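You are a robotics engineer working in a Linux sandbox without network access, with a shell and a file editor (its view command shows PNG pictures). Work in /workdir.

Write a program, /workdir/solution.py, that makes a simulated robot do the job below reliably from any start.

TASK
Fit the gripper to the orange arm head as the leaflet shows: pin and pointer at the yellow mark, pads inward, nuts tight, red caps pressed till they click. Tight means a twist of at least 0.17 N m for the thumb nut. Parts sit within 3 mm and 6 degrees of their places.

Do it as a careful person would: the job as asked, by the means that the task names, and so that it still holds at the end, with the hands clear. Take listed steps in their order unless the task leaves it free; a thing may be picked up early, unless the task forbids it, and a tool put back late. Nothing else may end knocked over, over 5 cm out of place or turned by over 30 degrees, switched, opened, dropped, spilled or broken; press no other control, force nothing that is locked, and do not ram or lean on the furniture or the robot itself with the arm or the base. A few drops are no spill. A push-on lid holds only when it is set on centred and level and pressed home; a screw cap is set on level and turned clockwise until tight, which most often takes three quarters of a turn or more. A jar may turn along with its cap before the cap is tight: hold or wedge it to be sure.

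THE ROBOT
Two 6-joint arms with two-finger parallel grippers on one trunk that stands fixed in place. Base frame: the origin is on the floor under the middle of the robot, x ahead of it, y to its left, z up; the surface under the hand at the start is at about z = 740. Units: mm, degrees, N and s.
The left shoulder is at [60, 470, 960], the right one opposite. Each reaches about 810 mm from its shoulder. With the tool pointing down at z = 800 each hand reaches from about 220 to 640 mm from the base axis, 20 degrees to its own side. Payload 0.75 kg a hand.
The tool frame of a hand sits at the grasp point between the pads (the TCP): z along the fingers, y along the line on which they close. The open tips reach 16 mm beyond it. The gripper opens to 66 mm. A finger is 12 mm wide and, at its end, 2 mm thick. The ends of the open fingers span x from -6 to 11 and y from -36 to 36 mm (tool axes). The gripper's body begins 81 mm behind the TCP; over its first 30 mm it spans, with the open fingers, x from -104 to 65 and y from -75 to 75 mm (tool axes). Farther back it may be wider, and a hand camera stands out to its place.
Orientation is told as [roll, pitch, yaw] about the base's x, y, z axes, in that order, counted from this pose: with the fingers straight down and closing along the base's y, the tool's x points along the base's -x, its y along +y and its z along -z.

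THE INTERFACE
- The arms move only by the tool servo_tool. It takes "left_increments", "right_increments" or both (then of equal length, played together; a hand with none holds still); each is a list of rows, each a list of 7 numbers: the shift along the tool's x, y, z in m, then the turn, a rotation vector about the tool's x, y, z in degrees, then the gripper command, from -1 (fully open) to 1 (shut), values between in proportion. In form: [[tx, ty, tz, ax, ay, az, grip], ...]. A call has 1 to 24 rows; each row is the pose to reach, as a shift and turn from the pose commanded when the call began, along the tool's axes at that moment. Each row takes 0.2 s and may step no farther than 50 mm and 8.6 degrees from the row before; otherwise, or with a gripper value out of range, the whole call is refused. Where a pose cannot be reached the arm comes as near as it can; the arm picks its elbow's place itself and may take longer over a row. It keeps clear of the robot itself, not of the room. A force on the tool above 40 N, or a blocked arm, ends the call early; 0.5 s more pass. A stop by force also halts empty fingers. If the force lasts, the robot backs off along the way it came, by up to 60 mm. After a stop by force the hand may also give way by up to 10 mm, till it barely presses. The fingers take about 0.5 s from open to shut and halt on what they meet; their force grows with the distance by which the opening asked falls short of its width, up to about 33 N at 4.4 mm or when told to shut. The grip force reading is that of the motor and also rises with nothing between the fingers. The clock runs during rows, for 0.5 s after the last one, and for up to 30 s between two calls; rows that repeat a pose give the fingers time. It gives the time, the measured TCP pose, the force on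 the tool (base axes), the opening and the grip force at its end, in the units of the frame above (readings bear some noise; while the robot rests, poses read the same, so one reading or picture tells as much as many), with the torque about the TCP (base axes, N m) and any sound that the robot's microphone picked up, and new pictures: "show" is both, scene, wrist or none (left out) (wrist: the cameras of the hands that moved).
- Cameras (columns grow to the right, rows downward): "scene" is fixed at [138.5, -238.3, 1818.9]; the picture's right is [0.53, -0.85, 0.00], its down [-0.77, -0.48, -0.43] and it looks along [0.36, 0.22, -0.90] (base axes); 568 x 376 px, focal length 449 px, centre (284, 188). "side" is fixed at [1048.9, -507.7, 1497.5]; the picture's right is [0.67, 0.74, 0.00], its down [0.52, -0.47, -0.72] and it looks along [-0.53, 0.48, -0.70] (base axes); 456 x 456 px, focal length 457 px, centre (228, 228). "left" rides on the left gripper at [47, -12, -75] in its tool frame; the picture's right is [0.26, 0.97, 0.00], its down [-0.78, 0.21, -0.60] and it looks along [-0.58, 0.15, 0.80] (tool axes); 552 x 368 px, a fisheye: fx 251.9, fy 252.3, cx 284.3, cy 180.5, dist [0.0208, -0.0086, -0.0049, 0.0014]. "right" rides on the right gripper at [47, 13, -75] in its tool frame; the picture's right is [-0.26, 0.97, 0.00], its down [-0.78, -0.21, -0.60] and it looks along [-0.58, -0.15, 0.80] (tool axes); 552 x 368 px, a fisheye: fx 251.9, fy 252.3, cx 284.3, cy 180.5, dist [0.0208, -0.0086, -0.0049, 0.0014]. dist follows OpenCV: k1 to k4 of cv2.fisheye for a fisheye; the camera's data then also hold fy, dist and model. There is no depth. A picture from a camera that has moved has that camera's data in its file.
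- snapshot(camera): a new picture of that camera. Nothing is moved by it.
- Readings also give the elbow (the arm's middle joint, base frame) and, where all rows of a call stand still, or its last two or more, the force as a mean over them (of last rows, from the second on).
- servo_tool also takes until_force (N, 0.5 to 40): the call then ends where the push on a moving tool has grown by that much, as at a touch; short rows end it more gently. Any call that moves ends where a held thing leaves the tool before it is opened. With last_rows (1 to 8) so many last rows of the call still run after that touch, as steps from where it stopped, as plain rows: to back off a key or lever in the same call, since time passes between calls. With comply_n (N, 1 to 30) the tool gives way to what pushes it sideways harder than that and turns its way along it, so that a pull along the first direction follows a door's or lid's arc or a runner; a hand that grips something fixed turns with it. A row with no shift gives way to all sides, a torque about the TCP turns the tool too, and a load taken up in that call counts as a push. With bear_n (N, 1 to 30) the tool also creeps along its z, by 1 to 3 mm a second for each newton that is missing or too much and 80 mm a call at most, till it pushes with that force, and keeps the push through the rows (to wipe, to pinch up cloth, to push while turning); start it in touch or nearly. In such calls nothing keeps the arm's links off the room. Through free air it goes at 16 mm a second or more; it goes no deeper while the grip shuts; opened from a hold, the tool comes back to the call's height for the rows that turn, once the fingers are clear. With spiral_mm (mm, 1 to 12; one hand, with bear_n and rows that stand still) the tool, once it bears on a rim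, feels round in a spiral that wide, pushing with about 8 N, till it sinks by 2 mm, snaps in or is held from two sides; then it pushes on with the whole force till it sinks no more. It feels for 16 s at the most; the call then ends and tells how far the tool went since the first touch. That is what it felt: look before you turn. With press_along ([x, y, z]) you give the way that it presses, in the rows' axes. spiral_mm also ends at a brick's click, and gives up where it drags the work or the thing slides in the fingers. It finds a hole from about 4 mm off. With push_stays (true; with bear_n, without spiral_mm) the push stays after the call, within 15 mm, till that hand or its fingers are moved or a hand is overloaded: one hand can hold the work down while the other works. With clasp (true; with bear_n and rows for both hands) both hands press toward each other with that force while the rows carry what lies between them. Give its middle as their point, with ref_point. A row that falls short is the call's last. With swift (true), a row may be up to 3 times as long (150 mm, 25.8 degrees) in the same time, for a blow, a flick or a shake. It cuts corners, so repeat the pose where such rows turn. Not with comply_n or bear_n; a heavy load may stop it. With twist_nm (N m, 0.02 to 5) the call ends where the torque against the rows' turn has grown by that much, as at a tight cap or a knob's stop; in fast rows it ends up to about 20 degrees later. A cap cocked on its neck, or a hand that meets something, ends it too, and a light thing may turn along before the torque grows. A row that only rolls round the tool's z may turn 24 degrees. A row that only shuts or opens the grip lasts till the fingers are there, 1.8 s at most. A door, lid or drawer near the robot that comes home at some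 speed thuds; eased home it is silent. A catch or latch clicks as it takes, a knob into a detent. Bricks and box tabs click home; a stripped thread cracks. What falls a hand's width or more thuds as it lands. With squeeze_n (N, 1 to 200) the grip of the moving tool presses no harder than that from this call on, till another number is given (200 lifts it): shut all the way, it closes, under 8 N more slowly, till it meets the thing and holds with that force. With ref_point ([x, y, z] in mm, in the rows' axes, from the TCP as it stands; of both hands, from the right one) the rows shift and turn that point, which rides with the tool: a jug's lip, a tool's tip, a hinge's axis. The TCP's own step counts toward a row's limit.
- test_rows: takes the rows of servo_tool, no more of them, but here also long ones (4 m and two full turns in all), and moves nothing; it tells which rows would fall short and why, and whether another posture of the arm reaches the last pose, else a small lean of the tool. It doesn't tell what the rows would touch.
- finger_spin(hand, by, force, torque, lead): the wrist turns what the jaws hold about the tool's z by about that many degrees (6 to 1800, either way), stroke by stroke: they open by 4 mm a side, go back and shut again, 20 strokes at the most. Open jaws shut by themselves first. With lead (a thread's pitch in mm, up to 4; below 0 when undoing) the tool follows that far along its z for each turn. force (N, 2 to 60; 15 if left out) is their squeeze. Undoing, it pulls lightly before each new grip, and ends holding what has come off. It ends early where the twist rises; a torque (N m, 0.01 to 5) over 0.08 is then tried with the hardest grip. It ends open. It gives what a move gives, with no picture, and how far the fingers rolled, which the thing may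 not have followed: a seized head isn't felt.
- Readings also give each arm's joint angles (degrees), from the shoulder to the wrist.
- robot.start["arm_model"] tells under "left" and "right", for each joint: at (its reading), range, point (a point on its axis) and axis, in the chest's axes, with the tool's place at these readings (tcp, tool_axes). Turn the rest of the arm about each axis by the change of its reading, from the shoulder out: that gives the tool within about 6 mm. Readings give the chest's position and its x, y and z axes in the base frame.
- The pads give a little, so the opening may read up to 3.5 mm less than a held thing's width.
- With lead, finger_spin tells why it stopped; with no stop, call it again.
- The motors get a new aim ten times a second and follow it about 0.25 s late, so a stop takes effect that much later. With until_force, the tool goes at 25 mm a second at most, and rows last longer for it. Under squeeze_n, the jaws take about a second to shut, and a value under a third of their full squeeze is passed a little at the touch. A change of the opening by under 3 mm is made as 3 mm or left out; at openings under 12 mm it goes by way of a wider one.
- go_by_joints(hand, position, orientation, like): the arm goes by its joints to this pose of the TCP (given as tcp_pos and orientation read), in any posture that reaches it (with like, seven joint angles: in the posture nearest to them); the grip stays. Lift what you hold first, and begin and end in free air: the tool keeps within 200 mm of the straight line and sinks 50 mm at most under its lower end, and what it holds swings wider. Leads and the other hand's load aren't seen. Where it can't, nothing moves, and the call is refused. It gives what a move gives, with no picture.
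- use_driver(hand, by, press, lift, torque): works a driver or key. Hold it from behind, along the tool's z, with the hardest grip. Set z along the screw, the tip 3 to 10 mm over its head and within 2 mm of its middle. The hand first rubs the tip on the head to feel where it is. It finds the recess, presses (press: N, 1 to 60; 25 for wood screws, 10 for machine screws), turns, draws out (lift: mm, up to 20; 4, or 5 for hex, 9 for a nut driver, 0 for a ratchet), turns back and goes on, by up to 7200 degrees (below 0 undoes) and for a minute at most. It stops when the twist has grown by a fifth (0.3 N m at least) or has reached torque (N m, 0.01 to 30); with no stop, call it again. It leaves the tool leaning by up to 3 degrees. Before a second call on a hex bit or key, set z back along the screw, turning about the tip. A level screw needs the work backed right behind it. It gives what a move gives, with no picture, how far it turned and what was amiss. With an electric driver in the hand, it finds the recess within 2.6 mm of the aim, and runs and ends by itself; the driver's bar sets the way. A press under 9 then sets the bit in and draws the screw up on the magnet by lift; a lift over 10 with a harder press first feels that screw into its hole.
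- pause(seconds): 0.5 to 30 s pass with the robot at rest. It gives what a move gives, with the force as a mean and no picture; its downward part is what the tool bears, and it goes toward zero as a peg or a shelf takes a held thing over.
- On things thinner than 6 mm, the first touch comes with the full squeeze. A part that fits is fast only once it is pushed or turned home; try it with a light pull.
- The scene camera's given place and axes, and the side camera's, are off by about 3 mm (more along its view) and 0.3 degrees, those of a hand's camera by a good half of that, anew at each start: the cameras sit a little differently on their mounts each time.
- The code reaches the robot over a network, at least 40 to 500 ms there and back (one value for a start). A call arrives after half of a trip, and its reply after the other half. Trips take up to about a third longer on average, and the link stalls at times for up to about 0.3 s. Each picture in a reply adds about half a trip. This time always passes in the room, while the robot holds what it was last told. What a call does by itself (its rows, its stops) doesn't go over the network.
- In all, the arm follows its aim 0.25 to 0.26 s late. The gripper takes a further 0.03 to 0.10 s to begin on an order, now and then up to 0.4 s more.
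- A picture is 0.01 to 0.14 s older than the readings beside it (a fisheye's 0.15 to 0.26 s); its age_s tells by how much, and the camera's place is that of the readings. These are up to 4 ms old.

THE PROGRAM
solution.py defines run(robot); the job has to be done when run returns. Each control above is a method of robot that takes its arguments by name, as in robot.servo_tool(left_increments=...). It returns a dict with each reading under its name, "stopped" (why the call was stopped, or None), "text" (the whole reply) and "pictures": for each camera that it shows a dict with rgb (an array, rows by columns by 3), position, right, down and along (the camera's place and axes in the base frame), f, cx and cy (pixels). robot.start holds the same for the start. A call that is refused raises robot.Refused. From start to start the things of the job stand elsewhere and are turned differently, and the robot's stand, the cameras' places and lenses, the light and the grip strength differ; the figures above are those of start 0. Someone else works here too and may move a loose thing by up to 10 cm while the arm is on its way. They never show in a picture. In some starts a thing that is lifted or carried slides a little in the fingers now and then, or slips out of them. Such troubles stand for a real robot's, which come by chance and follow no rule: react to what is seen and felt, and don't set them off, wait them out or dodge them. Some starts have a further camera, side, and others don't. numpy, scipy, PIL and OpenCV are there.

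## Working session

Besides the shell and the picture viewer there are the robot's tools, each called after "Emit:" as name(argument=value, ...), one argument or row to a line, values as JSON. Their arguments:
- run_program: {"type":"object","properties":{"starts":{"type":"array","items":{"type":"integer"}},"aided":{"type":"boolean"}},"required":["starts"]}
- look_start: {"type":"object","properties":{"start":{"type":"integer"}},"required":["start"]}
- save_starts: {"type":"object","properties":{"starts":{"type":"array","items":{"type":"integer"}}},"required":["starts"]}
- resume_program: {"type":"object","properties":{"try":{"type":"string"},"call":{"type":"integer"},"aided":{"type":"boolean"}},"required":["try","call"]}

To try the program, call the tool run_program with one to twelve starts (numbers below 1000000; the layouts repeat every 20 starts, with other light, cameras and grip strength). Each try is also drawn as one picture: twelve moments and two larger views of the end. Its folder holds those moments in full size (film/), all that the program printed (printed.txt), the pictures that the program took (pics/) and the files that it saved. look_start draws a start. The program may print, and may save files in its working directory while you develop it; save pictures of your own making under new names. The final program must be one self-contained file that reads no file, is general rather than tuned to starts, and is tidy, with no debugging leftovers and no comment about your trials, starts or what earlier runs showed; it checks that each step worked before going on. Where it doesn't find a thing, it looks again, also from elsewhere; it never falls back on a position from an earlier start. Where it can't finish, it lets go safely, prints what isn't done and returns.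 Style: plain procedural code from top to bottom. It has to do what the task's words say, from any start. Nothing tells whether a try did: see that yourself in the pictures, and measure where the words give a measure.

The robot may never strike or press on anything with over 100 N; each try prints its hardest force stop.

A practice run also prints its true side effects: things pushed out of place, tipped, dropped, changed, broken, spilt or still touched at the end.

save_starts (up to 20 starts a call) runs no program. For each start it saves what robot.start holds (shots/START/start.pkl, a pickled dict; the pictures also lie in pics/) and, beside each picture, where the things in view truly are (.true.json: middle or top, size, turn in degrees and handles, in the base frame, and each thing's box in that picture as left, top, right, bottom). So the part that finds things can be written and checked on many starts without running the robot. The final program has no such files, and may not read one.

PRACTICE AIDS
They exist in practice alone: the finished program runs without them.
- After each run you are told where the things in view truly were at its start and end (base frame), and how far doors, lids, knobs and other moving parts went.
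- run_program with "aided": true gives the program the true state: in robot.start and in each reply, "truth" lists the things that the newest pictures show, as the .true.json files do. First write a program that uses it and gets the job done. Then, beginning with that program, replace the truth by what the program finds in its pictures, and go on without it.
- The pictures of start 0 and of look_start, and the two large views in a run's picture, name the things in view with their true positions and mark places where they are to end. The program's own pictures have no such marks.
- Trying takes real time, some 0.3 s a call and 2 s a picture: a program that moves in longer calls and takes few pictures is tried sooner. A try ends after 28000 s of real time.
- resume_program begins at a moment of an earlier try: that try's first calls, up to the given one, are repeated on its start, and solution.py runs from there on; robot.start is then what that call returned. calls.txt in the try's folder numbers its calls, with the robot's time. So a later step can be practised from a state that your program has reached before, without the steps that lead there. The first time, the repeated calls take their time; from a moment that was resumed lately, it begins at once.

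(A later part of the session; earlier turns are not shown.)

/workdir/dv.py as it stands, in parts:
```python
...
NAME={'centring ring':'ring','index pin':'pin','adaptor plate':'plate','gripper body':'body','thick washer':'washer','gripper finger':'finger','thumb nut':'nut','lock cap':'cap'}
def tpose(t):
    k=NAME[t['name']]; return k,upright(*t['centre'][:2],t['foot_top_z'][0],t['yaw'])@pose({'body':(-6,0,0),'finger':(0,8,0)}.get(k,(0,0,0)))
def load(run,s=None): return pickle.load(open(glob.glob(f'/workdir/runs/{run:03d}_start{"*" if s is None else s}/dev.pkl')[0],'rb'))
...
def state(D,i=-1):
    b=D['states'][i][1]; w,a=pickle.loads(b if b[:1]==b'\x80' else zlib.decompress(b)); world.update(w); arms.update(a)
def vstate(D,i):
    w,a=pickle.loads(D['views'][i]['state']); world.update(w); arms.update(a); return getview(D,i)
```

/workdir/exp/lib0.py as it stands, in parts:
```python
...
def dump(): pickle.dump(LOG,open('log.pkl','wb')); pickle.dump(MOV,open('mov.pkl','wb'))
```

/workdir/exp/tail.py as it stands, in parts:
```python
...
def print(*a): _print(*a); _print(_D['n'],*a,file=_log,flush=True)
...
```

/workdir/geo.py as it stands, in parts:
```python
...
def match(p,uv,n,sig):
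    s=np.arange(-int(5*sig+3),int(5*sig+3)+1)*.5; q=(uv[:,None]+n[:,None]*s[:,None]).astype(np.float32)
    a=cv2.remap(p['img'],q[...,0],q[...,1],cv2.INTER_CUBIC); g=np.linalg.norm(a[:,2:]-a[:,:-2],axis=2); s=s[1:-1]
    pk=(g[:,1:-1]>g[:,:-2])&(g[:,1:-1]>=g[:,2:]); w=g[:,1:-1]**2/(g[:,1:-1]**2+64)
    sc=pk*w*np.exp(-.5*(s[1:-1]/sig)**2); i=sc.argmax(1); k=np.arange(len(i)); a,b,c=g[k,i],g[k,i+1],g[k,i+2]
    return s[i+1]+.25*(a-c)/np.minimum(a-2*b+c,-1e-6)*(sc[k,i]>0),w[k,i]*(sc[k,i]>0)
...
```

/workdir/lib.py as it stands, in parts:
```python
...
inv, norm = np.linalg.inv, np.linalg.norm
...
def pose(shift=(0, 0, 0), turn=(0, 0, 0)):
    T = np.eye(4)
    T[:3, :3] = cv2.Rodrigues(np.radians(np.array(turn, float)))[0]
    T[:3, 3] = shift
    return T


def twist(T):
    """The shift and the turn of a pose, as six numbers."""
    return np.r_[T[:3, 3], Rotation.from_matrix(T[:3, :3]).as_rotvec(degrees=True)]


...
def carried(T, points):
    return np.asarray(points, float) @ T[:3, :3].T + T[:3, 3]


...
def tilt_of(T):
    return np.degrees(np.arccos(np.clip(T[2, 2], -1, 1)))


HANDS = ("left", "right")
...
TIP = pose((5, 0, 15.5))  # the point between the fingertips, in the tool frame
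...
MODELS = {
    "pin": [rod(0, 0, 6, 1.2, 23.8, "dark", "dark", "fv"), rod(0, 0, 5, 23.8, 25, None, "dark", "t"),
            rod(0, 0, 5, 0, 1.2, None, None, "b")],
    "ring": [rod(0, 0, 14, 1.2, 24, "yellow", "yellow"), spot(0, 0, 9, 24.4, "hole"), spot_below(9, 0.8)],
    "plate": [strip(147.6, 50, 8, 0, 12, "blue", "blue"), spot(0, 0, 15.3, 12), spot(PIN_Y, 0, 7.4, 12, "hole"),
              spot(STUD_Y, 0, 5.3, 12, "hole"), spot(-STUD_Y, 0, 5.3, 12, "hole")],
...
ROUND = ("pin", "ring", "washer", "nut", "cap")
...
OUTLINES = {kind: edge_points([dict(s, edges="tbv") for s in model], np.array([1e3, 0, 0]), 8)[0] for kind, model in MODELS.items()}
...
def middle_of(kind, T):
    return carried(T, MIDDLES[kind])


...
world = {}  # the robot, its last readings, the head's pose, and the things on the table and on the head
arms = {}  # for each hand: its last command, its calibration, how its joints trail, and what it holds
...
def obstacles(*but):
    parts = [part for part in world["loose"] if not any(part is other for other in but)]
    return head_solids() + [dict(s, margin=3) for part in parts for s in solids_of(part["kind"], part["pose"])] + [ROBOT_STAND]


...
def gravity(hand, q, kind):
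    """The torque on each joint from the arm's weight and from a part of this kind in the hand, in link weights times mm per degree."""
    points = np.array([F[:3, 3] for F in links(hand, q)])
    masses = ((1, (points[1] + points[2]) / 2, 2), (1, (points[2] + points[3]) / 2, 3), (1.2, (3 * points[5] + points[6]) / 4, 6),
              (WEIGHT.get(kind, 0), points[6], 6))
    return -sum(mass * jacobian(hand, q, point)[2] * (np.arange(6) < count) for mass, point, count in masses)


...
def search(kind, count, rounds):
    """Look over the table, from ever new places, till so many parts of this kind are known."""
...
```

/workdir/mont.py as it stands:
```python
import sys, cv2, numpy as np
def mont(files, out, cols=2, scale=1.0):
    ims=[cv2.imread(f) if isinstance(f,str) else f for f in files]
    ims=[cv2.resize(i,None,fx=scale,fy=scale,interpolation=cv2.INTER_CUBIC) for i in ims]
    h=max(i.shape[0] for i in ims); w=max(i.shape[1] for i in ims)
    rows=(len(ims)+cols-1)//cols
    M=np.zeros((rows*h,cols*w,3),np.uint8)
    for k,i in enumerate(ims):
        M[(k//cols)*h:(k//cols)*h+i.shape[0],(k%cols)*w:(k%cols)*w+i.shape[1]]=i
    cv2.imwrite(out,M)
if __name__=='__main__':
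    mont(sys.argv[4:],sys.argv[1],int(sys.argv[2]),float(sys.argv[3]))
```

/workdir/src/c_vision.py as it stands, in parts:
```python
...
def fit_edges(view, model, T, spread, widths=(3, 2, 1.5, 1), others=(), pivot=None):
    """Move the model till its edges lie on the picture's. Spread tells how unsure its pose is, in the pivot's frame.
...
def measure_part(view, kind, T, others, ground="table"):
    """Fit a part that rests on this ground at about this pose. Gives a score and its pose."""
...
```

```bash
cd /workdir && cat > z2.py <<'E'
from dv import *
A=pickle.load(open('slide0.pkl','rb'))+pickle.load(open('slide1.pkl','rb'))
print(len(A),np.mean([a['dt'] for a in A]))
def disp(a,F):
    P=OUTLINES[a['kind']]; return norm(carried(F,P)-carried(a['T'],P),axis=1).mean()
for kind in MODELS:
    B=[a for a in A if a['kind']==kind]
    print(kind,len(B),'tight f',np.percentile([a['res'][0][1] for a in B],[5,25,50,75]),'c',np.percentile([a['res'][0][2] for a in B],[5,25,50,75]))
sc=lambda r:r[1]*r[2]**.5
for a in sorted(A,key=lambda a:(a['kind'],a['r'],a['s'],a['i'])):
    t=a['res'][0]; b=max(a['res'][1:],key=sc); g=sc(b)-sc(t)
    if g>0.06 or sc(t)<0.5:
        d=twist(inv(a['tip'])@b[3]@inv(a['T'])@a['tip']); dn=d[:3]@a['down']; sd=np.cross(a['down'],d[:3])[1]
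        print('%d:%d:%d'%(a['r'],a['s'],a['i']),a['kind'],'L%d'%a['lean'],'tight %.2f %.2f wide %.2f %.2f gain %.2f'%(t[1],t[2],b[1],b[2],g),'down %.1f side %.1f turn %.1f'%(dn,sd,d[4]),'tilt t%.0f w%.0f true %s'%(tilt_of(t[3]),tilt_of(b[3]),a['truth'] and a['truth']['tilt']))
E
python z2.py
```

```text
769 0.4974952258741282
pin 49 tight f [0.72 0.81 0.86 0.96] c [0.88 0.91 0.94 0.96]
ring 48 tight f [0.73 0.82 0.87 0.89] c [0.89 0.93 0.95 0.96]
plate 69 tight f [0.81 0.87 0.9  0.93] c [0.73 0.85 0.9  0.92]
body 76 tight f [0.54 0.67 0.71 0.73] c [0.75 0.82 0.85 0.91]
washer 113 tight f [0.67 0.75 0.8  0.84] c [0.78 0.88 0.93 0.96]
nut 108 tight f [0.75 0.8  0.82 0.85] c [0.2  0.51 0.92 0.96]
finger 116 tight f [0.54 0.72 0.78 0.82] c [0.8  0.91 0.94 0.96]
cap 190 tight f [0.48 0.71 0.81 0.87] c [0.64 0.81 0.89 0.93]
25:133:45 body L48 tight 0.68 0.78 wide 0.78 0.78 gain 0.09 down -0.5 side 0.2 turn 0.9 tilt t1 w0 true 0
25:133:46 body L48 tight 0.43 0.81 wide 0.63 0.89 gain 0.21 down -0.1 side 1.3 turn 15.7 tilt t1 w15 true 11
25:133:47 body L48 tight 0.35 0.85 wide 0.79 0.87 gain 0.41 down 0.9 side 0.0 turn 8.6 tilt t1 w10 true 10
25:133:48 body L48 tight 0.30 0.75 wide 0.67 0.73 gain 0.31 down 11.9 side -0.6 turn 6.1 tilt t0 w6 true 12
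27:150:38 body L-24 tight 0.47 0.78 wide 0.48 0.78 gain 0.01 down -0.2 side -0.4 turn -0.0 tilt t1 w1 true 1
27:155:37 body L24 tight 0.57 0.81 wide 0.79 0.79 gain 0.19 down -0.6 side -0.5 turn 2.4 tilt t0 w2 true 1
25:123:85 cap L18 tight 0.09 0.57 wide 0.74 0.49 gain 0.45 down -1.4 side -4.1 turn 0.5 tilt t0 w1 true 0
25:125:91 cap L18 tight 0.76 0.73 wide 0.90 0.74 gain 0.12 down 2.2 side -2.4 turn 0.2 tilt t0 w0 true 0
25:125:95 cap L60 tight 0.60 0.78 wide 0.77 0.82 gain 0.16 down -0.7 side -4.3 turn 0.3 tilt t0 w1 true 1
25:125:100 cap L30 tight 0.62 0.95 wide 0.93 0.97 gain 0.31 down 2.2 side -3.8 turn -0.1 tilt t0 w0 true 0
25:125:101 cap L30 tight 0.67 0.88 wide 0.90 0.89 gain 0.22 down 0.4 side -0.4 turn 3.5 tilt t0 w4 true 3
25:127:88 cap L72 tight 0.19 0.83 wide 0.90 0.88 gain 0.67 down -3.1 side -0.2 turn -1.3 tilt t0 w1 true 0
25:127:89 cap L72 tight 0.84 0.89 wide 0.91 0.87 gain 0.06 down 0.1 side 1.7 turn 1.2 tilt t0 w1 true 2
25:131:91 cap L30 tight 0.62 0.92 wide 0.88 0.95 gain 0.25 down 2.0 side -3.3 turn 0.6 tilt t0 w1 true 0
25:131:95 cap L66 tight 0.34 0.78 wide 0.88 0.90 gain 0.54 down -1.4 side -1.6 turn 1.3 tilt t0 w1 true 0
25:131:97 cap L66 tight 0.74 0.87 wide 0.89 0.87 gain 0.14 down 0.3 side 1.0 turn 4.8 tilt t2 w4 true 4
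25:131:101 cap L78 tight 0.64 0.70 wide 0.80 0.74 gain 0.15 down 0.1 side -4.4 turn 7.6 tilt t2 w6 true 6
25:131:102 cap L78 tight 0.56 0.71 wide 0.81 0.75 gain 0.24 down 0.5 side -4.3 turn 8.2 tilt t1 w9 true 8
25:131:103 cap L78 tight 0.48 0.70 wide 0.63 0.66 gain 0.12 down -1.3 side 4.1 turn 1.5 tilt t0 w1 true 8
25:131:104 cap L78 tight 0.54 0.70 wide 0.74 0.64 gain 0.14 down -3.2 side 2.5 turn -4.7 tilt t2 w5 true 8
25:131:105 cap L78 tight 0.47 0.70 wide 0.77 0.67 gain 0.24 down -2.3 side 3.0 turn -1.8 tilt t0 w2 true 8
25:131:106 cap L78 tight 0.57 0.72 wide 0.73 0.69 gain 0.12 down 2.4 side 4.0 turn 2.0 tilt t1 w3 true 10
25:131:107 cap L78 tight 0.47 0.72 wide 0.59 0.68 gain 0.09 down 1.1 side 0.0 turn -3.0 tilt t1 w3 true 10
25:131:110 cap L78 tight 0.49 0.71 wide 0.62 0.72 gain 0.11 down 3.5 side -2.9 turn 0.9 tilt t0 w1 true 10
25:131:112 cap L78 tight 0.60 0.71 wide 0.68 0.71 gain 0.07 down -0.4 side -0.9 turn -4.8 tilt t1 w5 true 10
25:131:113 cap L78 tight 0.58 0.72 wide 0.63 0.66 gain 0.02 down 0.8 side 3.4 turn -1.4 tilt t1 w2 true 9
25:131:114 cap L78 tight 0.51 0.72 wide 0.78 0.79 gain 0.26 down 1.9 side -3.7 turn 9.0 tilt t0 w9 true 10
25:131:120 cap L30 tight 0.80 0.93 wide 0.89 0.94 gain 0.09 down 0.9 side -2.5 turn 0.7 tilt t0 w0 true 0
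25:131:128 cap L60 tight 0.77 0.82 wide 0.87 0.85 gain 0.11 down -0.5 side 1.8 turn 1.5 tilt t0 w2 true 1
25:131:130 cap L60 tight 0.61 0.86 wide 0.95 0.84 gain 0.30 down -0.2 side 2.4 turn 3.2 tilt t0 w3 true 4
25:133:96 cap L72 tight 0.70 0.85 wide 0.79 0.88 gain 0.10 down -3.4 side -2.3 turn -2.0 tilt t0 w2 true 0
25:133:97 cap L72 tight 0.65 0.89 wide 0.80 0.86 gain 0.13 down 0.5 side 3.8 turn 1.3 tilt t0 w1 true 3
25:133:99 cap L72 tight 0.87 0.92 wide 0.94 0.92 gain 0.07 down 0.1 side 1.6 turn 2.4 tilt t1 w2 true 4
25:133:100 cap L72 tight 0.83 0.92 wide 0.96 0.91 gain 0.12 down 0.1 side 2.1 turn 3.1 tilt t0 w3 true 4
25:133:102 cap L72 tight 0.80 0.92 wide 0.97 0.91 gain 0.16 down 0.3 side 2.2 turn 4.4 tilt t2 w3 true 3
25:133:103 cap L72 tight 0.87 0.92 wide 0.96 0.91 gain 0.08 down 0.1 side 2.3 turn 3.4 tilt t1 w3 true 4
25:133:104 cap L72 tight 0.79 0.91 wide 0.93 0.90 gain 0.13 down 0.1 side 2.5 turn 3.1 tilt t0 w3 true 5
25:133:106 cap L72 tight 0.80 0.91 wide 0.94 0.91 gain 0.13 down 0.2 side 2.3 turn 4.6 tilt t1 w5 true 5
25:133:107 cap L72 tight 0.84 0.91 wide 0.93 0.90 gain 0.09 down 0.1 side 2.2 turn 3.3 tilt t1 w3 true 4
25:133:108 cap L72 tight 0.79 0.88 wide 0.93 0.87 gain 0.12 down -0.2 side 0.3 turn -4.7 tilt t0 w4 true 6
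25:133:109 cap L72 tight 0.59 0.92 wide 0.93 0.89 gain 0.31 down -0.9 side 4.4 turn -1.6 tilt t1 w2 true 4
25:133:110 cap L72 tight 0.58 0.92 wide 0.92 0.89 gain 0.31 down -0.9 side 4.5 turn -1.5 tilt t1 w1 true 3
25:133:111 cap L72 tight 0.72 0.93 wide 0.83 0.93 gain 0.10 down -0.6 side 2.2 turn -0.7 tilt t0 w0 true 3
25:133:122 cap L72 tight 0.77 0.86 wide 0.90 0.86 gain 0.12 down 0.2 side -0.1 turn 2.9 tilt t0 w3 true 5
25:134:85 cap L24 tight 0.71 0.78 wide 0.79 0.78 gain 0.07 down 0.8 side -3.0 turn 1.1 tilt t0 w1 true 0
25:134:95 cap L36 tight 0.70 0.96 wide 0.88 0.96 gain 0.18 down 0.1 side -0.0 turn 3.1 tilt t1 w4 true 4
25:135:108 cap L12 tight 0.62 0.97 wide 0.89 0.96 gain 0.26 down -0.0 side -0.6 turn 5.7 tilt t1 w6 true 6
25:136:86 cap L60 tight 0.74 0.87 wide 0.95 0.90 gain 0.21 down 0.5 side -2.8 turn 1.0 tilt t0 w1 true 1
25:136:87 cap L60 tight 0.74 0.86 wide 0.94 0.85 gain 0.18 down -0.4 side 2.7 turn 2.5 tilt t1 w3 true 3
25:136:88 cap L60 tight 0.78 0.86 wide 0.94 0.86 gain 0.15 down -0.4 side 2.0 turn 2.5 tilt t1 w3 true 3
25:136:92 cap L30 tight 0.53 0.91 wide 0.94 0.95 gain 0.41 down 1.3 side -4.7 turn 0.4 tilt t0 w1 true 0
25:136:93 cap L30 tight 0.77 0.93 wide 0.91 0.94 gain 0.13 down 0.7 side -0.9 turn 3.1 tilt t0 w3 true 2
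25:137:95 cap L12 tight 0.61 0.97 wide 0.91 0.97 gain 0.29 down -0.4 side 0.3 turn 4.7 tilt t1 w6 true 5
25:137:104 cap L66 tight 0.85 0.86 wide 0.93 0.85 gain 0.07 down -0.7 side 0.3 turn -3.3 tilt t0 w3 true 0
25:137:107 cap L66 tight 0.69 0.90 wide 0.84 0.89 gain 0.14 down -0.1 side 1.2 turn 3.0 tilt t1 w2 true 3
25:137:108 cap L66 tight 0.70 0.89 wide 0.88 0.88 gain 0.17 down -0.2 side 1.3 turn 2.5 tilt t1 w2 true 3
25:137:109 cap L66 tight 0.74 0.92 wide 0.91 0.91 gain 0.15 down -0.5 side 0.7 turn -2.8 tilt t0 w3 true 2
25:137:110 cap L66 tight 0.89 0.91 wide 0.96 0.93 gain 0.08 down -0.0 side 0.2 turn 2.7 tilt t1 w3 true 3
25:137:111 cap L66 tight 0.90 0.91 wide 0.97 0.93 gain 0.08 down -0.1 side 0.6 turn 2.6 tilt t0 w3 true 3
25:137:113 cap L66 tight 0.88 0.91 wide 0.95 0.93 gain 0.08 down -0.0 side 0.6 turn 2.7 tilt t1 w3 true 4
25:137:114 cap L66 tight 0.90 0.92 wide 0.97 0.93 gain 0.07 down -0.2 side 0.6 turn 2.5 tilt t0 w3 true 3
25:137:115 cap L66 tight 0.90 0.90 wide 0.97 0.92 gain 0.07 down -0.1 side 0.7 turn 2.4 tilt t0 w2 true 3
25:137:116 cap L66 tight 0.90 0.91 wide 0.96 0.93 gain 0.06 down -0.1 side 0.9 turn 2.8 tilt t1 w2 true 2
25:137:117 cap L66 tight 0.91 0.92 wide 0.97 0.93 gain 0.07 down -0.2 side 0.9 turn 2.7 tilt t1 w2 true 3
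25:137:118 cap L66 tight 0.89 0.91 wide 0.95 0.93 gain 0.06 down -0.1 side 0.6 turn 2.8 tilt t1 w2 true 2
25:137:119 cap L66 tight 0.88 0.92 wide 0.96 0.94 gain 0.09 down -0.1 side 0.8 turn 2.7 tilt t1 w3 true 3
25:137:121 cap L66 tight 0.79 0.76 wide 0.89 0.78 gain 0.10 down -0.1 side 0.9 turn 2.8 tilt t0 w3 true 3
27:140:91 cap L12 tight 0.55 0.93 wide 0.87 0.96 gain 0.32 down 4.2 side -2.8 turn 0.3 tilt t0 w0 true 0
27:140:95 cap L72 tight 0.33 0.79 wide 0.88 0.89 gain 0.53 down -2.1 side -0.3 turn -1.9 tilt t1 w2 true 0
27:140:100 cap L30 tight 0.56 0.89 wide 0.88 0.93 gain 0.32 down 3.2 side -3.4 turn 1.0 tilt t0 w2 true 2
27:140:102 cap L30 tight 0.62 0.95 wide 0.76 0.94 gain 0.13 down 0.0 side 0.3 turn -4.3 tilt t0 w4 true 5
27:144:97 cap L72 tight 0.26 0.77 wide 0.93 0.91 gain 0.65 down -3.5 side -1.4 turn -1.5 tilt t1 w2 true 1
27:145:94 cap L18 tight 0.71 0.75 wide 0.83 0.77 gain 0.11 down 2.7 side -2.3 turn 0.6 tilt t1 w1 true 0
27:145:98 cap L60 tight 0.82 0.83 wide 0.86 0.89 gain 0.07 down 0.3 side 0.4 turn 1.5 tilt t1 w1 true 0
27:145:103 cap L30 tight 0.72 0.88 wide 0.79 0.90 gain 0.07 down 1.5 side -2.0 turn 0.8 tilt t0 w1 true 0
27:151:90 cap L30 tight 0.73 0.94 wide 0.87 0.95 gain 0.14 down 2.2 side -2.9 turn 0.6 tilt t1 w1 true 1
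27:152:85 cap L30 tight 0.50 0.90 wide 0.80 0.93 gain 0.31 down 1.7 side -5.1 turn 0.1 tilt t1 w1 true 0
27:152:89 cap L72 tight 0.39 0.84 wide 0.89 0.93 gain 0.50 down -1.7 side -1.3 turn 1.1 tilt t1 w1 true 0
27:152:94 cap L36 tight 0.49 0.90 wide 0.98 0.94 gain 0.49 down 3.0 side -4.4 turn -0.8 tilt t0 w1 true 0
27:152:96 cap L36 tight 0.64 0.95 wide 0.79 0.95 gain 0.15 down 0.2 side 0.6 turn -5.2 tilt t0 w5 true 5
27:152:98 cap L36 tight 0.48 0.94 wide 0.83 0.96 gain 0.34 down 1.1 side -0.2 turn -14.8 tilt t1 w16 true 16
27:152:99 cap L36 tight 0.78 0.96 wide 0.86 0.96 gain 0.08 down 0.2 side 0.2 turn -2.2 tilt t1 w1 true 1
27:152:103 cap L12 tight 0.75 0.91 wide 0.86 0.92 gain 0.11 down 1.8 side -2.0 turn 0.8 tilt t0 w0 true 0
27:155:91 cap L72 tight 0.85 0.91 wide 0.93 0.92 gain 0.08 down -1.3 side -0.5 turn -1.1 tilt t1 w1 true 0
27:156:94 cap L30 tight 0.61 0.91 wide 0.83 0.94 gain 0.23 down 2.9 side -4.3 turn 1.8 tilt t0 w2 true 0
27:158:87 cap L12 tight 0.76 0.73 wide 0.85 0.73 gain 0.08 down 2.0 side -1.1 turn -0.1 tilt t0 w1 true 0
27:158:91 cap L72 tight 0.19 0.84 wide 0.80 0.87 gain 0.57 down -3.0 side 1.1 turn -0.8 tilt t0 w1 true 1
27:158:98 cap L18 tight 0.77 0.84 wide 0.90 0.85 gain 0.12 down 1.9 side -3.1 turn 0.2 tilt t0 w1 true 0
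25:125:86 finger L36 tight 0.79 0.95 wide 0.85 0.95 gain 0.06 down 0.4 side -0.9 turn -0.1 tilt t0 w1 true 0
25:131:86 finger L6 tight 0.66 0.86 wide 0.73 0.85 gain 0.07 down 1.5 side -1.1 turn 1.4 tilt t0 w1 true 0
25:131:87 finger L6 tight 0.70 0.85 wide 0.80 0.82 gain 0.08 down 1.2 side -0.7 turn 1.5 tilt t0 w2 true 1
25:134:69 finger L0 tight 0.76 0.93 wide 0.86 0.95 gain 0.11 down 2.5 side -0.6 turn -1.6 tilt t0 w2 true 2
25:134:74 finger L30 tight 0.63 0.97 wide 0.83 0.97 gain 0.20 down 1.4 side 0.8 turn 0.4 tilt t1 w1 true 1
25:134:81 finger L48 tight 0.43 0.82 wide 0.84 0.90 gain 0.41 down 3.8 side -0.2 turn 0.9 tilt t0 w1 true 1
25:136:72 finger L48 tight 0.68 0.93 wide 0.85 0.96 gain 0.17 down -0.2 side -0.1 turn 0.8 tilt t1 w2 true 2
27:145:83 finger L18 tight 0.67 0.98 wide 0.74 0.98 gain 0.06 down 1.2 side -1.0 turn 0.4 tilt t0 w1 true 1
27:145:84 finger L18 tight 0.67 0.96 wide 0.74 0.95 gain 0.07 down 0.4 side -0.0 turn -0.3 tilt t1 w1 true 1
27:151:80 finger L-42 tight 0.61 0.88 wide 0.75 0.90 gain 0.14 down 2.3 side 0.3 turn 0.5 tilt t2 w1 true 0
27:153:87 finger L30 tight 0.72 0.95 wide 0.81 0.97 gain 0.10 down 0.8 side 0.0 turn 1.1 tilt t0 w1 true 1
27:155:72 finger L48 tight 0.42 0.95 wide 0.77 0.96 gain 0.35 down -3.0 side -1.5 turn -0.3 tilt t0 w1 true 0
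27:156:80 finger L36 tight 0.71 0.94 wide 0.80 0.94 gain 0.08 down 0.4 side -0.4 turn 0.3 tilt t0 w1 true 1
27:158:77 finger L36 tight 0.45 0.95 wide 0.77 0.99 gain 0.33 down -0.7 side -3.0 turn -0.9 tilt t0 w1 true 0
27:158:78 finger L36 tight 0.70 0.99 wide 0.77 0.99 gain 0.07 down -0.3 side 1.3 turn -1.4 tilt t0 w2 true 1
27:158:82 finger L30 tight 0.77 0.90 wide 0.86 0.92 gain 0.09 down 0.9 side -0.3 turn 0.0 tilt t1 w1 true 1
27:159:74 finger L54 tight 0.69 0.86 wide 0.82 0.98 gain 0.17 down 6.9 side 2.6 turn 2.0 tilt t0 w2 true 5
27:159:75 finger L54 tight 0.62 0.86 wide 0.84 0.99 gain 0.26 down 7.4 side 2.1 turn 2.4 tilt t0 w3 true 5
27:159:76 finger L54 tight 0.34 0.53 wide 0.66 0.84 gain 0.36 down 0.4 side 4.1 turn -45.8 tilt t1 w45 true 51
27:159:77 finger L54 tight 0.42 0.55 wide 0.65 0.59 gain 0.18 down 12.0 side 0.2 turn -3.1 tilt t0 w3 true 64
27:159:78 finger L54 tight 0.46 0.60 wide 0.61 0.78 gain 0.19 down -0.5 side 0.7 turn -39.8 tilt t1 w39 true 69
27:159:79 finger L54 tight 0.62 0.53 wide 0.69 0.55 gain 0.06 down 6.9 side 1.3 turn -1.3 tilt t2 w3 true 63
27:159:99 finger L42 tight 0.57 0.99 wide 0.73 0.99 gain 0.16 down -0.6 side 1.7 turn -4.3 tilt t2 w3 true 1
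25:123:58 nut L0 tight 0.79 0.33 wide 0.86 0.34 gain 0.04 down 0.1 side 0.5 turn 1.6 tilt t0 w2 true 0
25:123:59 nut L0 tight 0.80 0.22 wide 0.85 0.23 gain 0.03 down -0.1 side 0.0 turn 1.4 tilt t0 w1 true 0
25:123:63 nut L0 tight 0.75 0.27 wide 0.78 0.28 gain 0.02 down 0.5 side -0.1 turn 0.9 tilt t1 w2 true 1
25:123:64 nut L0 tight 0.79 0.37 wide 0.80 0.38 gain 0.01 down 0.3 side -0.2 turn 1.1 tilt t0 w1 true 1
25:125:69 nut L0 tight 0.81 0.38 wide 0.82 0.39 gain 0.01 down 1.4 side 0.3 turn 0.7 tilt t0 w1 true 0
25:125:70 nut L0 tight 0.83 0.19 wide 0.86 0.20 gain 0.02 down 0.8 side -0.3 turn 1.6 tilt t0 w1 true 0
25:125:75 nut L0 tight 0.82 0.30 wide 0.82 0.32 gain 0.02 down 0.7 side -0.2 turn 1.4 tilt t0 w2 true 1
25:131:65 nut L0 tight 0.80 0.15 wide 0.82 0.15 gain 0.01 down 0.2 side -0.1 turn 0.8 tilt t0 w1 true 0
25:131:69 nut L0 tight 0.85 0.35 wide 0.85 0.35 gain 0.00 down 0.7 side -0.2 turn 0.5 tilt t1 w1 true 0
25:132:59 nut L0 tight 0.80 0.37 wide 0.81 0.38 gain 0.01 down 0.6 side -0.3 turn 0.2 tilt t0 w0 true 0
25:133:74 nut L42 tight 0.72 0.92 wide 0.84 0.92 gain 0.11 down 0.1 side -2.9 turn -0.3 tilt t0 w0 true 0
25:135:70 nut L0 tight 0.69 0.22 wide 0.71 0.22 gain 0.01 down -0.6 side 1.1 turn 0.5 tilt t0 w0 true 0
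25:135:71 nut L0 tight 0.74 0.20 wide 0.77 0.20 gain 0.01 down -1.2 side 0.7 turn 0.4 tilt t0 w0 true 1
25:136:58 nut L0 tight 0.81 0.36 wide 0.89 0.37 gain 0.06 down 0.8 side -1.0 turn 1.1 tilt t0 w1 true 1
25:136:59 nut L0 tight 0.75 0.20 wide 0.83 0.21 gain 0.04 down 0.5 side -0.2 turn 1.3 tilt t0 w1 true 0
25:136:63 nut L0 tight 0.80 0.38 wide 0.84 0.39 gain 0.03 down 1.2 side -0.8 turn 0.9 tilt t0 w1 true 0
27:145:72 nut L0 tight 0.78 0.17 wide 0.85 0.18 gain 0.04 down 1.0 side -0.5 turn 0.9 tilt t0 w1 true 0
27:151:63 nut L0 tight 0.74 0.54 wide 0.83 0.56 gain 0.08 down 0.4 side -0.8 turn 1.0 tilt t0 w1 true 0
27:151:64 nut L0 tight 0.81 0.18 wide 0.84 0.19 gain 0.02 down 0.3 side -0.2 turn 1.0 tilt t0 w1 true 0
27:152:64 nut L0 tight 0.78 0.17 wide 0.78 0.17 gain 0.00 down 0.7 side -0.3 turn 0.1 tilt t0 w0 true 1
27:153:68 nut L18 tight 0.76 0.93 wide 0.84 0.93 gain 0.08 down -0.6 side 1.5 turn 0.3 tilt t0 w1 true 0
27:156:56 nut L18 tight 0.76 0.97 wide 0.83 0.97 gain 0.07 down 0.3 side 0.2 turn 0.7 tilt t0 w1 true 0
27:156:64 nut L0 tight 0.83 0.22 wide 0.85 0.23 gain 0.02 down 0.1 side -0.0 turn 0.6 tilt t0 w0 true 1
25:131:19 pin L12 tight 0.70 0.91 wide 0.78 0.94 gain 0.09 down 4.8 side -3.9 turn 4.6 tilt t0 w5 true 0
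27:140:19 pin L30 tight 0.78 0.92 wide 0.86 0.92 gain 0.08 down 1.1 side -0.9 turn 0.0 tilt t0 w0 true 0
27:140:20 pin L30 tight 0.81 0.96 wide 0.88 0.96 gain 0.07 down 1.1 side -1.2 turn 0.2 tilt t0 w1 true 0
27:145:19 pin L6 tight 0.74 0.84 wide 0.85 0.84 gain 0.10 down 2.5 side -1.7 turn 1.2 tilt t0 w1 true 1
27:156:20 pin L12 tight 0.70 0.93 wide 0.77 0.93 gain 0.07 down 0.4 side -0.2 turn 0.6 tilt t0 w1 true 1
25:127:33 plate L42 tight 0.39 0.78 wide 0.61 0.80 gain 0.20 down -0.7 side 0.5 turn 2.2 tilt t0 w2 true 3
25:137:32 plate L30 tight 0.50 0.73 wide 0.66 0.75 gain 0.15 down -0.6 side -10.5 turn -0.1 tilt t1 w2 true 0
25:137:33 plate L30 tight 0.63 0.74 wide 0.87 0.88 gain 0.27 down 0.5 side -4.4 turn 0.2 tilt t0 w1 true 2
25:125:57 washer L0 tight 0.86 0.81 wide 0.94 0.81 gain 0.07 down 2.1 side -1.5 turn 0.3 tilt t0 w0 true 0
25:127:49 washer L-6 tight 0.79 0.83 wide 0.92 0.83 gain 0.12 down 3.9 side -3.5 turn -15.9 tilt t0 w16 true 0
27:140:52 washer L0 tight 0.60 0.85 wide 0.73 0.88 gain 0.13 down 3.9 side -2.3 turn -1.5 tilt t0 w1 true 0
27:140:53 washer L0 tight 0.65 0.89 wide 0.76 0.91 gain 0.11 down 3.3 side -1.4 turn -2.9 tilt t0 w3 true 1
27:140:57 washer L12 tight 0.77 0.95 wide 0.85 0.95 gain 0.07 down 0.8 side -0.7 turn -0.4 tilt t0 w0 true 0
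27:145:46 washer L12 tight 0.83 0.97 wide 0.89 0.97 gain 0.06 down 1.5 side -0.5 turn -1.2 tilt t0 w1 true 0
27:145:55 washer L0 tight 0.67 0.82 wide 0.73 0.83 gain 0.06 down 4.7 side -5.3 turn -25.0 tilt t0 w25 true 0
27:151:41 washer L36 tight 0.74 0.91 wide 0.89 0.89 gain 0.13 down 0.9 side -1.6 turn -3.1 tilt t0 w3 true 0
27:152:46 washer L0 tight 0.51 0.86 wide 0.62 0.85 gain 0.09 down 1.5 side -4.5 turn -21.9 tilt t0 w22 true 1
27:152:47 washer L0 tight 0.48 0.70 wide 0.64 0.69 gain 0.13 down 1.6 side -3.9 turn -21.9 tilt t1 w21 true 1
27:155:53 washer L24 tight 0.73 0.95 wide 0.80 0.93 gain 0.06 down -1.4 side 0.1 turn 2.7 tilt t1 w4 true 1
27:156:50 washer L18 tight 0.75 0.96 wide 0.91 0.97 gain 0.16 down 2.2 side -2.8 turn -0.3 tilt t0 w1 true 0
```

```bash
cd /workdir && cat > z3.py <<'E'
from dv import *
import re
out=[]; cal={}
for d in sorted(glob.glob('runs/025_*')+glob.glob('runs/027_*')):
    r,s=int(d[5:8]),int(d.split('start')[1]); D=load(r,s); state(D)
    cal[r,s]=dict(sightings=world['sightings'],cal=world['calibration'],first=world['first guess'],mounts={h:arms[h]['given mount'] for h in HANDS})
    kind=None
    for l in open(d+'/log.txt'):
        m=re.search(r'choose ==== (\w+)',l)
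        if m: kind=m[1]; first=True
        m=re.match(r' *\d+ part v(\d+)',l)
        if not m or not first: continue
        first=False
        i=int(m[1]); v=vstate(D,i); h=v['cam']
        tipw=(v['tool']@TIP)[:3,3]
        part=min([p for p in world['loose'] if p['kind']==kind],key=lambda p:norm(p['pose'][:2,3]-tipw[:2]))
        if part['pose'][2,2]<.9: continue
        sc,T=measure_part(v,kind,part['pose'],obstacles(part))
        if sc<.6: continue
        free=kind in ROUND
        # slide along the line of sight
        eye=v['pose'][:3,3]; line=middle_of(kind,T)-eye; line/=-line[2]
        fits=[fit_edges(v,MODELS[kind],pose(line*k)@T,(6,6,6,.01,.01,.01 if free else 3),(3,2,1.5,1,1),obstacles(part),pose(middle_of(kind,T))) for k in (0,3,-3,6)]
        f,F,I=max(fits,key=lambda x:x[0])
        sd=np.sqrt(inv(I+np.diag([.03,.03,.03,1e4,1e4,1e4 if free else .1]))[2,2])
        tr=[t for t in (v['truth'] or []) if NAME.get(t['name'])==kind]
        tr=min(tr,key=lambda t:norm(np.array(t['centre'])-T[:3,3])) if tr else None
        out.append(dict(r=r,s=s,i=i,h=h,kind=kind,q=v['joints'],cam=v['pose'],T=T,F=F,f=f,sd=sd,truth=tr))
        print(r,s,i,h[0],kind,'dz %.1f sd %.2f f %.2f'%(F[2,3]-740,sd,f),'g',gravity(h,v['joints'],None)[1:3],'err',tr and (F-tpose(tr)[1])[:2,3])
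pickle.dump((out,cal),open('tab.pkl','wb'))
E
export OMP_NUM_THREADS=1; timeout 570 python z3.py > z3.txt; grep -c . z3.txt; grep "^27 15[26] \|^27 140 \|^27 158" z3.txt
```

```text
330
27 140 18 l pin dz -3.0 sd 1.11 f 0.85 g [17.59  6.91] err [3.17 1.84]
27 140 24 l ring dz -1.0 sd 0.47 f 0.87 g [14.82  6.2 ] err [1.27 0.22]
27 140 29 l plate dz 0.5 sd 0.13 f 0.90 g [21.26  7.82] err [ 0.36 -0.01]
27 140 35 l body dz 0.2 sd 0.15 f 0.75 g [21.9   8.75] err [ 0.42 -3.37]
27 140 40 l body dz -2.2 sd 0.10 f 0.74 g [17.    6.82] err [0.83 1.37]
27 140 46 r washer dz -3.3 sd 0.85 f 0.76 g [17.77  7.1 ] err [-0.14 -2.29]
27 140 51 r washer dz -5.0 sd 0.87 f 0.92 g [13.4   5.58] err [-0.75 -2.87]
27 140 56 l washer dz -4.4 sd 0.89 f 0.82 g [19.17  7.67] err [ 1.47 -1.27]
27 140 61 r nut dz -2.1 sd 0.55 f 0.92 g [16.71  6.87] err [-1.66 -1.98]
27 140 68 r nut dz -1.7 sd 0.37 f 0.87 g [21.62  8.1 ] err [-1.76 -1.43]
27 140 75 r finger dz -1.7 sd 0.17 f 0.79 g [17.76  6.28] err [-4.1   1.03]
27 140 80 r finger dz -3.4 sd 0.47 f 0.77 g [21.49  8.76] err [-0.14 -2.55]
27 140 85 l finger dz -4.8 sd 0.34 f 0.82 g [21.4   8.67] err [0.64 0.37]
27 140 90 r cap dz -4.3 sd 0.81 f 0.90 g [14.86  6.18] err [-1.23 -1.98]
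27 140 99 r cap dz -4.2 sd 0.66 f 0.91 g [18.59  7.29] err [ 1.23 -3.4 ]
27 152 18 l pin dz -0.2 sd 1.23 f 0.88 g [14.65  6.21] err [-4.83  0.48]
27 152 25 l ring dz -1.4 sd 0.45 f 0.77 g [13.42  5.83] err [-5.49 -0.71]
27 152 30 l plate dz 0.6 sd 0.15 f 0.91 g [11.23  4.95] err [-4.73  0.52]
27 152 35 l body dz 0.2 sd 0.10 f 0.80 g [18.57  7.7 ] err [-4.59  1.04]
27 152 40 r washer dz -1.6 sd 0.73 f 0.76 g [19.67  7.81] err [-7.34  0.2 ]
27 152 45 r washer dz -3.1 sd 0.91 f 0.82 g [20.35  8.04] err [-4.46 -0.56]
27 152 50 l washer dz -3.6 sd 0.83 f 0.91 g [19.73  7.83] err [-5.17 -1.5 ]
27 152 55 l nut dz -1.3 sd 0.48 f 0.86 g [20.1   8.07] err [-6.47  0.09]
27 152 62 r nut dz -3.0 sd 0.76 f 0.84 g [18.86  7.62] err [-4.92 -1.16]
27 152 67 l nut dz -1.0 sd 0.65 f 0.90 g [19.72  7.95] err [-5.89 -0.59]
27 152 74 l finger dz -0.9 sd 0.40 f 0.83 g [15.57  6.69] err [-5.22 -1.85]
27 152 79 r finger dz -2.8 sd 0.20 f 0.86 g [20.42  7.33] err [-6.84 -1.29]
27 152 84 r cap dz -4.0 sd 0.62 f 0.92 g [22.04  8.78] err [-4.27  1.92]
27 152 93 r cap dz -3.9 sd 0.56 f 0.97 g [20.34  7.57] err [-8.05  1.39]
27 152 102 l cap dz -2.2 sd 0.82 f 0.90 g [16.9   6.94] err [-4.78 -1.19]
27 156 18 l pin dz -3.9 sd 2.00 f 0.84 g [13.55  5.84] err [ 6.15 -1.03]
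27 156 27 l ring dz 0.5 sd 0.32 f 0.89 g [23.08  9.13] err [ 4.34 -6.83]
27 156 29 l ring dz 0.5 sd 0.30 f 0.88 g [22.93  9.  ] err [ 5.02 -6.07]
27 156 34 l plate dz 1.0 sd 0.16 f 0.93 g [12.63  5.23] err [ 4.87 -3.13]
27 156 39 l body dz 0.6 sd 0.12 f 0.81 g [16.9   7.07] err [ 6.2  -3.32]
27 156 44 r washer dz -0.1 sd 0.74 f 0.71 g [21.17  8.43] err [ 2.13 -0.91]
27 156 49 l washer dz -3.7 sd 0.71 f 0.87 g [21.45  8.43] err [ 3.27 -2.33]
27 156 55 r nut dz -0.4 sd 0.50 f 0.88 g [14.8   6.17] err [-0.18 -1.33]
27 156 62 r nut dz -2.7 sd 0.69 f 0.92 g [20.22  8.06] err [-0.07 -4.28]
27 156 67 l nut dz -2.4 sd 0.73 f 0.85 g [19.64  7.79] err [ 2.96 -2.28]
27 156 74 r finger dz -2.6 sd 0.22 f 0.91 g [18.4  6.8] err [-0.91 -5.  ]
27 156 79 r finger dz -1.3 sd 0.27 f 0.84 g [17.87  7.29] err [ 0.78 -3.04]
27 156 84 r cap dz -3.1 sd 0.67 f 0.94 g [21.66  8.63] err [ 1.91 -4.22]
27 156 93 r cap dz -4.2 sd 0.60 f 0.93 g [21.44  8.52] err [ 1.02 -5.12]
27 158 20 r pin dz -0.5 sd 1.09 f 0.94 g [22.3  8.9] err [-5.64 -1.95]
27 158 26 r ring dz -1.3 sd 0.44 f 0.83 g [18.83  7.76] err [-4.07 -1.96]
27 158 31 l plate dz 0.6 sd 0.13 f 0.95 g [17.4   6.99] err [-2.07 -2.66]
27 158 36 r plate dz -1.4 sd 0.11 f 0.91 g [22.29  8.84] err [-5.3  -2.76]
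27 158 41 l body dz -2.7 sd 0.12 f 0.73 g [22.12  8.52] err [-2.9  -1.91]
27 158 46 r body dz -0.5 sd 0.10 f 0.76 g [21.48  8.66] err [-5.59 -1.63]
27 158 51 r washer dz -2.8 sd 0.78 f 0.79 g [20.11  8.02] err [-3.81 -3.2 ]
27 158 56 r washer dz -1.6 sd 0.61 f 0.86 g [16.17  5.98] err [-6.16 -1.68]
27 158 62 r nut dz -1.3 sd 0.60 f 0.82 g [20.26  8.18] err [-5.13 -3.2 ]
27 158 69 r nut dz -0.7 sd 0.42 f 0.90 g [17.94  7.  ] err [-4.42 -2.31]
27 158 76 r finger dz -4.9 sd 0.35 f 0.81 g [18.38  6.95] err [-8.02 -0.18]
27 158 81 r finger dz -1.7 sd 0.29 f 0.81 g [20.25  8.4 ] err [-5.3  -3.17]
27 158 86 r cap dz -2.3 sd 0.81 f 0.86 g [17.39  7.13] err [-4.22 -2.67]
27 158 97 r cap dz -3.1 sd 0.68 f 0.92 g [17.42  7.06] err [-3.96 -1.46]
```

```bash
cd /workdir && cat > z4.py <<'E'
from dv import *
out,cal=pickle.load(open('tab.pkl','rb'))
for k in MODELS:
    B=[a for a in out if a['kind']==k]; dz=np.array([a['F'][2,3]-740 for a in B])
    print(k,len(B),'dz %.1f +- %.1f'%(dz.mean(),dz.std()),[ (t['size']) for t in [B[0]['truth']]], B[0]['truth'])
    for h in HANDS:
        z=[a['F'][2,3]-740 for a in B if a['h']==h]; print('   ',h,len(z),np.round(np.mean(z),1))
E
python z4.py
```

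```text
pin 24 dz -1.2 +- 1.0 [[12.0, 12.0, 25.0]] {'name': 'index pin', 'centre': [278.0, 243.0, 752.0], 'size': [12.0, 12.0, 25.0], 'yaw': 72.0, 'tilt': 0, 'foot_top_z': [740.0, 765.0]}
    left 20 -1.2
    right 4 -1.3
ring 25 dz -0.9 +- 0.8 [[28.0, 28.0, 25.0]] {'name': 'centring ring', 'centre': [367.0, -91.0, 752.0], 'size': [28.0, 28.0, 25.0], 'yaw': -111.0, 'tilt': 0, 'foot_top_z': [740.0, 765.0]}
    left 21 -0.8
    right 4 -1.1
plate 32 dz 0.2 +- 0.9 [[148.0, 50.0, 12.0]] {'name': 'adaptor plate', 'centre': [367.0, 294.0, 746.0], 'size': [148.0, 50.0, 12.0], 'yaw': 99.0, 'tilt': 0, 'foot_top_z': [740.0, 752.0]}
    left 29 0.2
    right 3 -0.5
body 40 dz -0.6 +- 1.3 [[160.0, 124.0, 69.0]] {'name': 'gripper body', 'centre': [555.0, 299.0, 774.0], 'size': [160.0, 124.0, 69.0], 'yaw': 53.0, 'tilt': 0, 'foot_top_z': [740.0, 809.0]}
    left 37 -0.7
    right 3 -0.4
washer 57 dz -2.2 +- 1.5 [[22.0, 22.0, 9.0]] {'name': 'thick washer', 'centre': [289.0, 78.0, 744.0], 'size': [22.0, 22.0, 9.0], 'yaw': 173.0, 'tilt': 0, 'foot_top_z': [740.0, 749.0]}
    left 22 -2.9
    right 35 -1.8
nut 54 dz -0.9 +- 1.1 [[24.0, 24.0, 24.0]] {'name': 'thumb nut', 'centre': [455.0, -90.0, 752.0], 'size': [24.0, 24.0, 24.0], 'yaw': -89.0, 'tilt': 0, 'foot_top_z': [740.0, 764.0]}
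    left 21 -1.1
    right 33 -0.7
finger 53 dz -1.2 +- 1.6 [[24.0, 40.0, 55.0]] {'name': 'gripper finger', 'centre': [465.0, -230.0, 767.0], 'size': [24.0, 40.0, 55.0], 'yaw': 150.0, 'tilt': 0, 'foot_top_z': [740.0, 795.0]}
    left 15 -1.4
    right 38 -1.2
cap 45 dz 0.4 +- 14.8 [[18.0, 18.0, 17.0]] {'name': 'lock cap', 'centre': [596.0, -151.0, 748.0], 'size': [18.0, 18.0, 17.0], 'yaw': -133.0, 'tilt': 0, 'foot_top_z': [740.0, 757.0]}
    left 4 -1.3
    right 41 0.5
```

```bash
cd /workdir && cat > z5.py <<'E'
import glob,re,numpy as np
DEPTH = dict(pin=14.5, ring=13.5, plate=37, body=25, washer=17, nut=8, finger=21, cap=9.5)
rows=[]
for d in sorted(glob.glob('runs/025_*')+glob.glob('runs/027_*')):
    last=None
    for l in open(d+'/log.txt'):
        m=re.search(r'choose ==== (\w+)',l)
        if m: kind=m[1]; last=None
        m=re.search(r'lower ([-\d.]+) (\(.*\)) -> ([-\d.]+) xy\[ *([-\d.]+) +([-\d.]+) *\]',l)
        if m:
            if m[2]=='()': last=(float(m[3])-DEPTH[kind],np.hypot(float(m[4]),float(m[5]))); push=[]
            elif last: push.append((round(float(m[3])-DEPTH[kind],1),round(np.hypot(float(m[4]),float(m[5])),1)))
        m=re.search(r'enter (\w+)',l)
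        if m and last: rows.append((d[5:],kind,*last,m[1],list(push))); last=None
print(len(rows),sum(r[4]=='True' for r in rows))
for r in rows:
    if r[2]>5 or r[3]>2.8 or r[4]!='True' and r[1]!='cap' : print(r[0],r[1],'h %.1f xy %.1f'%r[2:4],r[4],[(float(a),float(b)) for a,b in r[5]])
for k in DEPTH: print(k,sum(r[1]==k for r in rows),sum(r[1]==k and r[4]=='True' for r in rows), '| 027:',sum(r[1]==k and r[0][:3]=='027' for r in rows),sum(r[1]==k and r[4]=='True' and r[0][:3]=='027' for r in rows))
E
python z5.py
```

```text
313 271
025_start131 finger h 6.9 xy 0.7 True [(-6.0, 2.7)]
025_start131 cap h 5.6 xy 0.7 False [(-1.9, 0.2), (-2.0, 0.4)]
025_start131 cap h 5.9 xy 0.6 False [(0.4, 1.1), (0.2, 1.0)]
025_start131 cap h 5.7 xy 0.8 True [(0.5, 0.9), (-6.5, 2.6)]
025_start133 finger h 5.6 xy 0.6 True [(-6.8, 2.8)]
025_start134 finger h 2.7 xy 0.3 False [(-9.9, 3.5)]
025_start136 plate h 2.9 xy 0.7 False [(1.3, 0.7), (1.3, 0.6)]
025_start136 cap h 5.4 xy 0.5 True [(-4.9, 1.4)]
025_start137 ring h -0.6 xy 3.0 True [(-2.3, 0.6), (-7.7, 0.4)]
025_start137 cap h 7.3 xy 0.4 False [(-0.5, 1.0), (-1.3, 0.7)]
025_start137 cap h 5.1 xy 1.2 False [(-0.4, 0.7), (-0.7, 1.4)]
027_start140 body h 1.4 xy 0.4 False [(-1.1, 1.9), (-1.2, 1.5)]
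027_start145 washer h 3.7 xy 0.2 False [(0.1, 3.1), (0.0, 2.6)]
027_start150 finger h 5.1 xy 0.8 True [(-7.7, 2.1)]
027_start151 finger h 6.6 xy 0.2 True [(-7.9, 2.8)]
027_start152 finger h 5.1 xy 0.6 True [(-9.3, 2.0)]
027_start153 plate h 1.8 xy 1.1 False [(0.0, 1.1), (0.0, 1.3)]
027_start153 finger h 5.1 xy 0.3 True [(-9.5, 2.0)]
027_start159 finger h 9.1 xy 5.3 False [(-3.8, 17.7), (-22.6, 25.3)]
pin 25 25 | 027: 13 13
ring 24 24 | 027: 12 12
plate 27 25 | 027: 13 12
body 23 22 | 027: 14 13
washer 45 44 | 027: 25 24
nut 44 44 | 027: 24 24
finger 49 47 | 027: 26 25
cap 76 40 | 027: 26 23
```

```bash
cd /workdir && for s in 153 156 144; do echo "== $s"; grep -B7 -A3 "Trying again" runs/027_start$s/log.txt | cut -c1-190; done; cat k1.py
```

```text
== 153
 248 lower 0.4 (2,) -> -0.3 xy[-0.8 -0.4]
 249 lower -0.3 (0,) -> 0.1 xy[-0.6 -0.4]
 252 measure_head f0.72 [ 0.2  0.2  0.8 -0.6  0.3 -0.1]
 252 locate v53 0.78 [-0.   0.1 -0.9] e [0.78 0.58 0.43 0.42] c [0.94 0.95 0.82 0.69] TRUE 540 -90 864 y-108 t0
 255 note_parts v54 wa0.89(713,-226) ca0.84(686,-286)
 255 choose ==== washer <713.1 -226.5 739.9 y0.0 t0.0> right lean-36 cost11.3 RELAY<360.0 -115.0 740.0 y100.0 t0.0> t571
 260 part v55 0.78 [-0.4 -0.9 -0.2  0.  -0.   0. ] TRUE 717 -223 744 y172 t0
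264 Trying again: the fingers did not get round the washer
 268 note_parts v56 wa0.89(713,-226) ca0.83(686,-286)
 268 choose ==== washer <713.2 -226.5 739.9 y0.0 t0.0> right lean36 cost11.4 RELAY<360.0 -115.0 740.0 y-60.0 t0.0> t603
 272 part v57 0.82 [ 0.2  0.  -0.   0.  -0.  -0. ] TRUE 717 -223 744 y172 t0
== 156
 87 measure_head f0.88 [ 0.2  0.2 -0.3  0.2 -0.2 -0. ]
 87 locate v22 0.56 [0.  0.  0.9] e [0.56 0.61 0.38 0.42] c [0.68 0.71 0.76 0.77] TRUE 440 35 838 y146 t0
 90 measure_head f0.94 [ 0.2 -0.2 -0.1  0.2 -0.1 -0.1]
 90 locate v23 0.77 [ 0.  -0.   0.2] e [0.77 0.81 0.55 0.41] c [0.68 0.68 0.67 0.58] TRUE 440 35 838 y146 t0
 93 note_parts v24 ri0.87(679,211)
 93 choose ==== ring <679.9 211.6 740.0 y0.0 t0.0> left lean30 cost5.3  t179
 97 part v25 0.16 [ 13.2 -16.5   0.   -0.   -0.   -0. ] TRUE 706 167 752 y-162 t0
97 Trying again: the ring is not where it was seen
 100 note_parts v26 ri0.86(710,159)
 100 choose ==== ring <710.8 159.5 739.9 y0.0 t0.0> left lean42 cost8.4  t189
 104 part v27 0.91 [-0.1  0.6  0.3  0.   0.   0. ] TRUE 706 167 752 y-162 t0
110 Trying again: the fingers did not get round the ring
 113 note_parts v28 ri0.85(710,159)
 113 choose ==== ring <710.6 159.7 739.9 y0.0 t0.0> left lean48 cost10.3  t205
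 116 part v29 0.90 [0.9 1.2 0.2 0.  0.  0. ] TRUE 706 167 752 y-162 t0
== 144
 109 lower -1.0 (2,) -> -0.1 xy[-0.6 -0.3]
 110 lower -0.1 (0,) -> -0.2 xy[-0.5 -0.4]
 113 measure_head f0.88 [ 0.1 -0.  -0.2  0.   0.1 -0. ]
 113 locate v27 0.89 [-0.  -0.1 -0.8] e [0.89 0.9  0.35 0.27] c [0.88 0.88 0.66 0.58] TRUE 490 20 839 y-3 t0
 116 note_parts v28 pl0.85(419,411)
 116 choose ==== plate <419.2 411.0 740.1 y-0.2 t0.0> left lean-6 cost10.1 RELAY<450.0 245.0 740.0 y-90.0 t0.0> t226
 120 part v29 0.12 [ 0.1  1.9  0.   0.   0.  -1.4] TRUE 370 474 746 y-7 t0
120 Trying again: the plate is not where it was seen
 123 note_parts v30 pl0.77(378,469)
 123 choose ==== plate <378.3 469.9 740.2 y-7.3 t0.0> left lean-24 cost10.7 RELAY<450.0 245.0 740.0 y30.0 t0.0> t239
 127 part v31 0.92 [-0.2  0.3 -0.1  0.   0.  -0. ] TRUE 370 474 746 y-7 t0
from dv import *
D=load(int(sys.argv[1]),sys.argv[2]); state(D); hand=sys.argv[3]; a,b=int(sys.argv[4]),int(sys.argv[5])
n0=D['n']-len(D['calls'])
for i,(c,k,r) in enumerate(D['calls']):
    n=n0+i+1
    if a<=n<=b:
        if 'left_tcp_pos' not in r: print(n,c); continue
        world['reading']=r; T=tool(hand)@TIP; rows=k.get(hand+'_increments',[])
        print(n,c[:5],len(rows),'t%.1f'%r['time'],T[:3,3].round(1),'q',joints(hand).round(1),'F',reading(hand,'ft_force').round(0),'M',reading(hand,'torque').round(2),'w',r[hand+'_grip_width'],{x:y for x,y in k.items() if 'incre' not in x and x!='press_along'} if c=='servo_tool' else '',(r['stopped'] or '')[:40], 'SHORT' if 'out of reach' in r['text'] else '')
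print(np.round(D.get('settles',[]),1).tolist())
```

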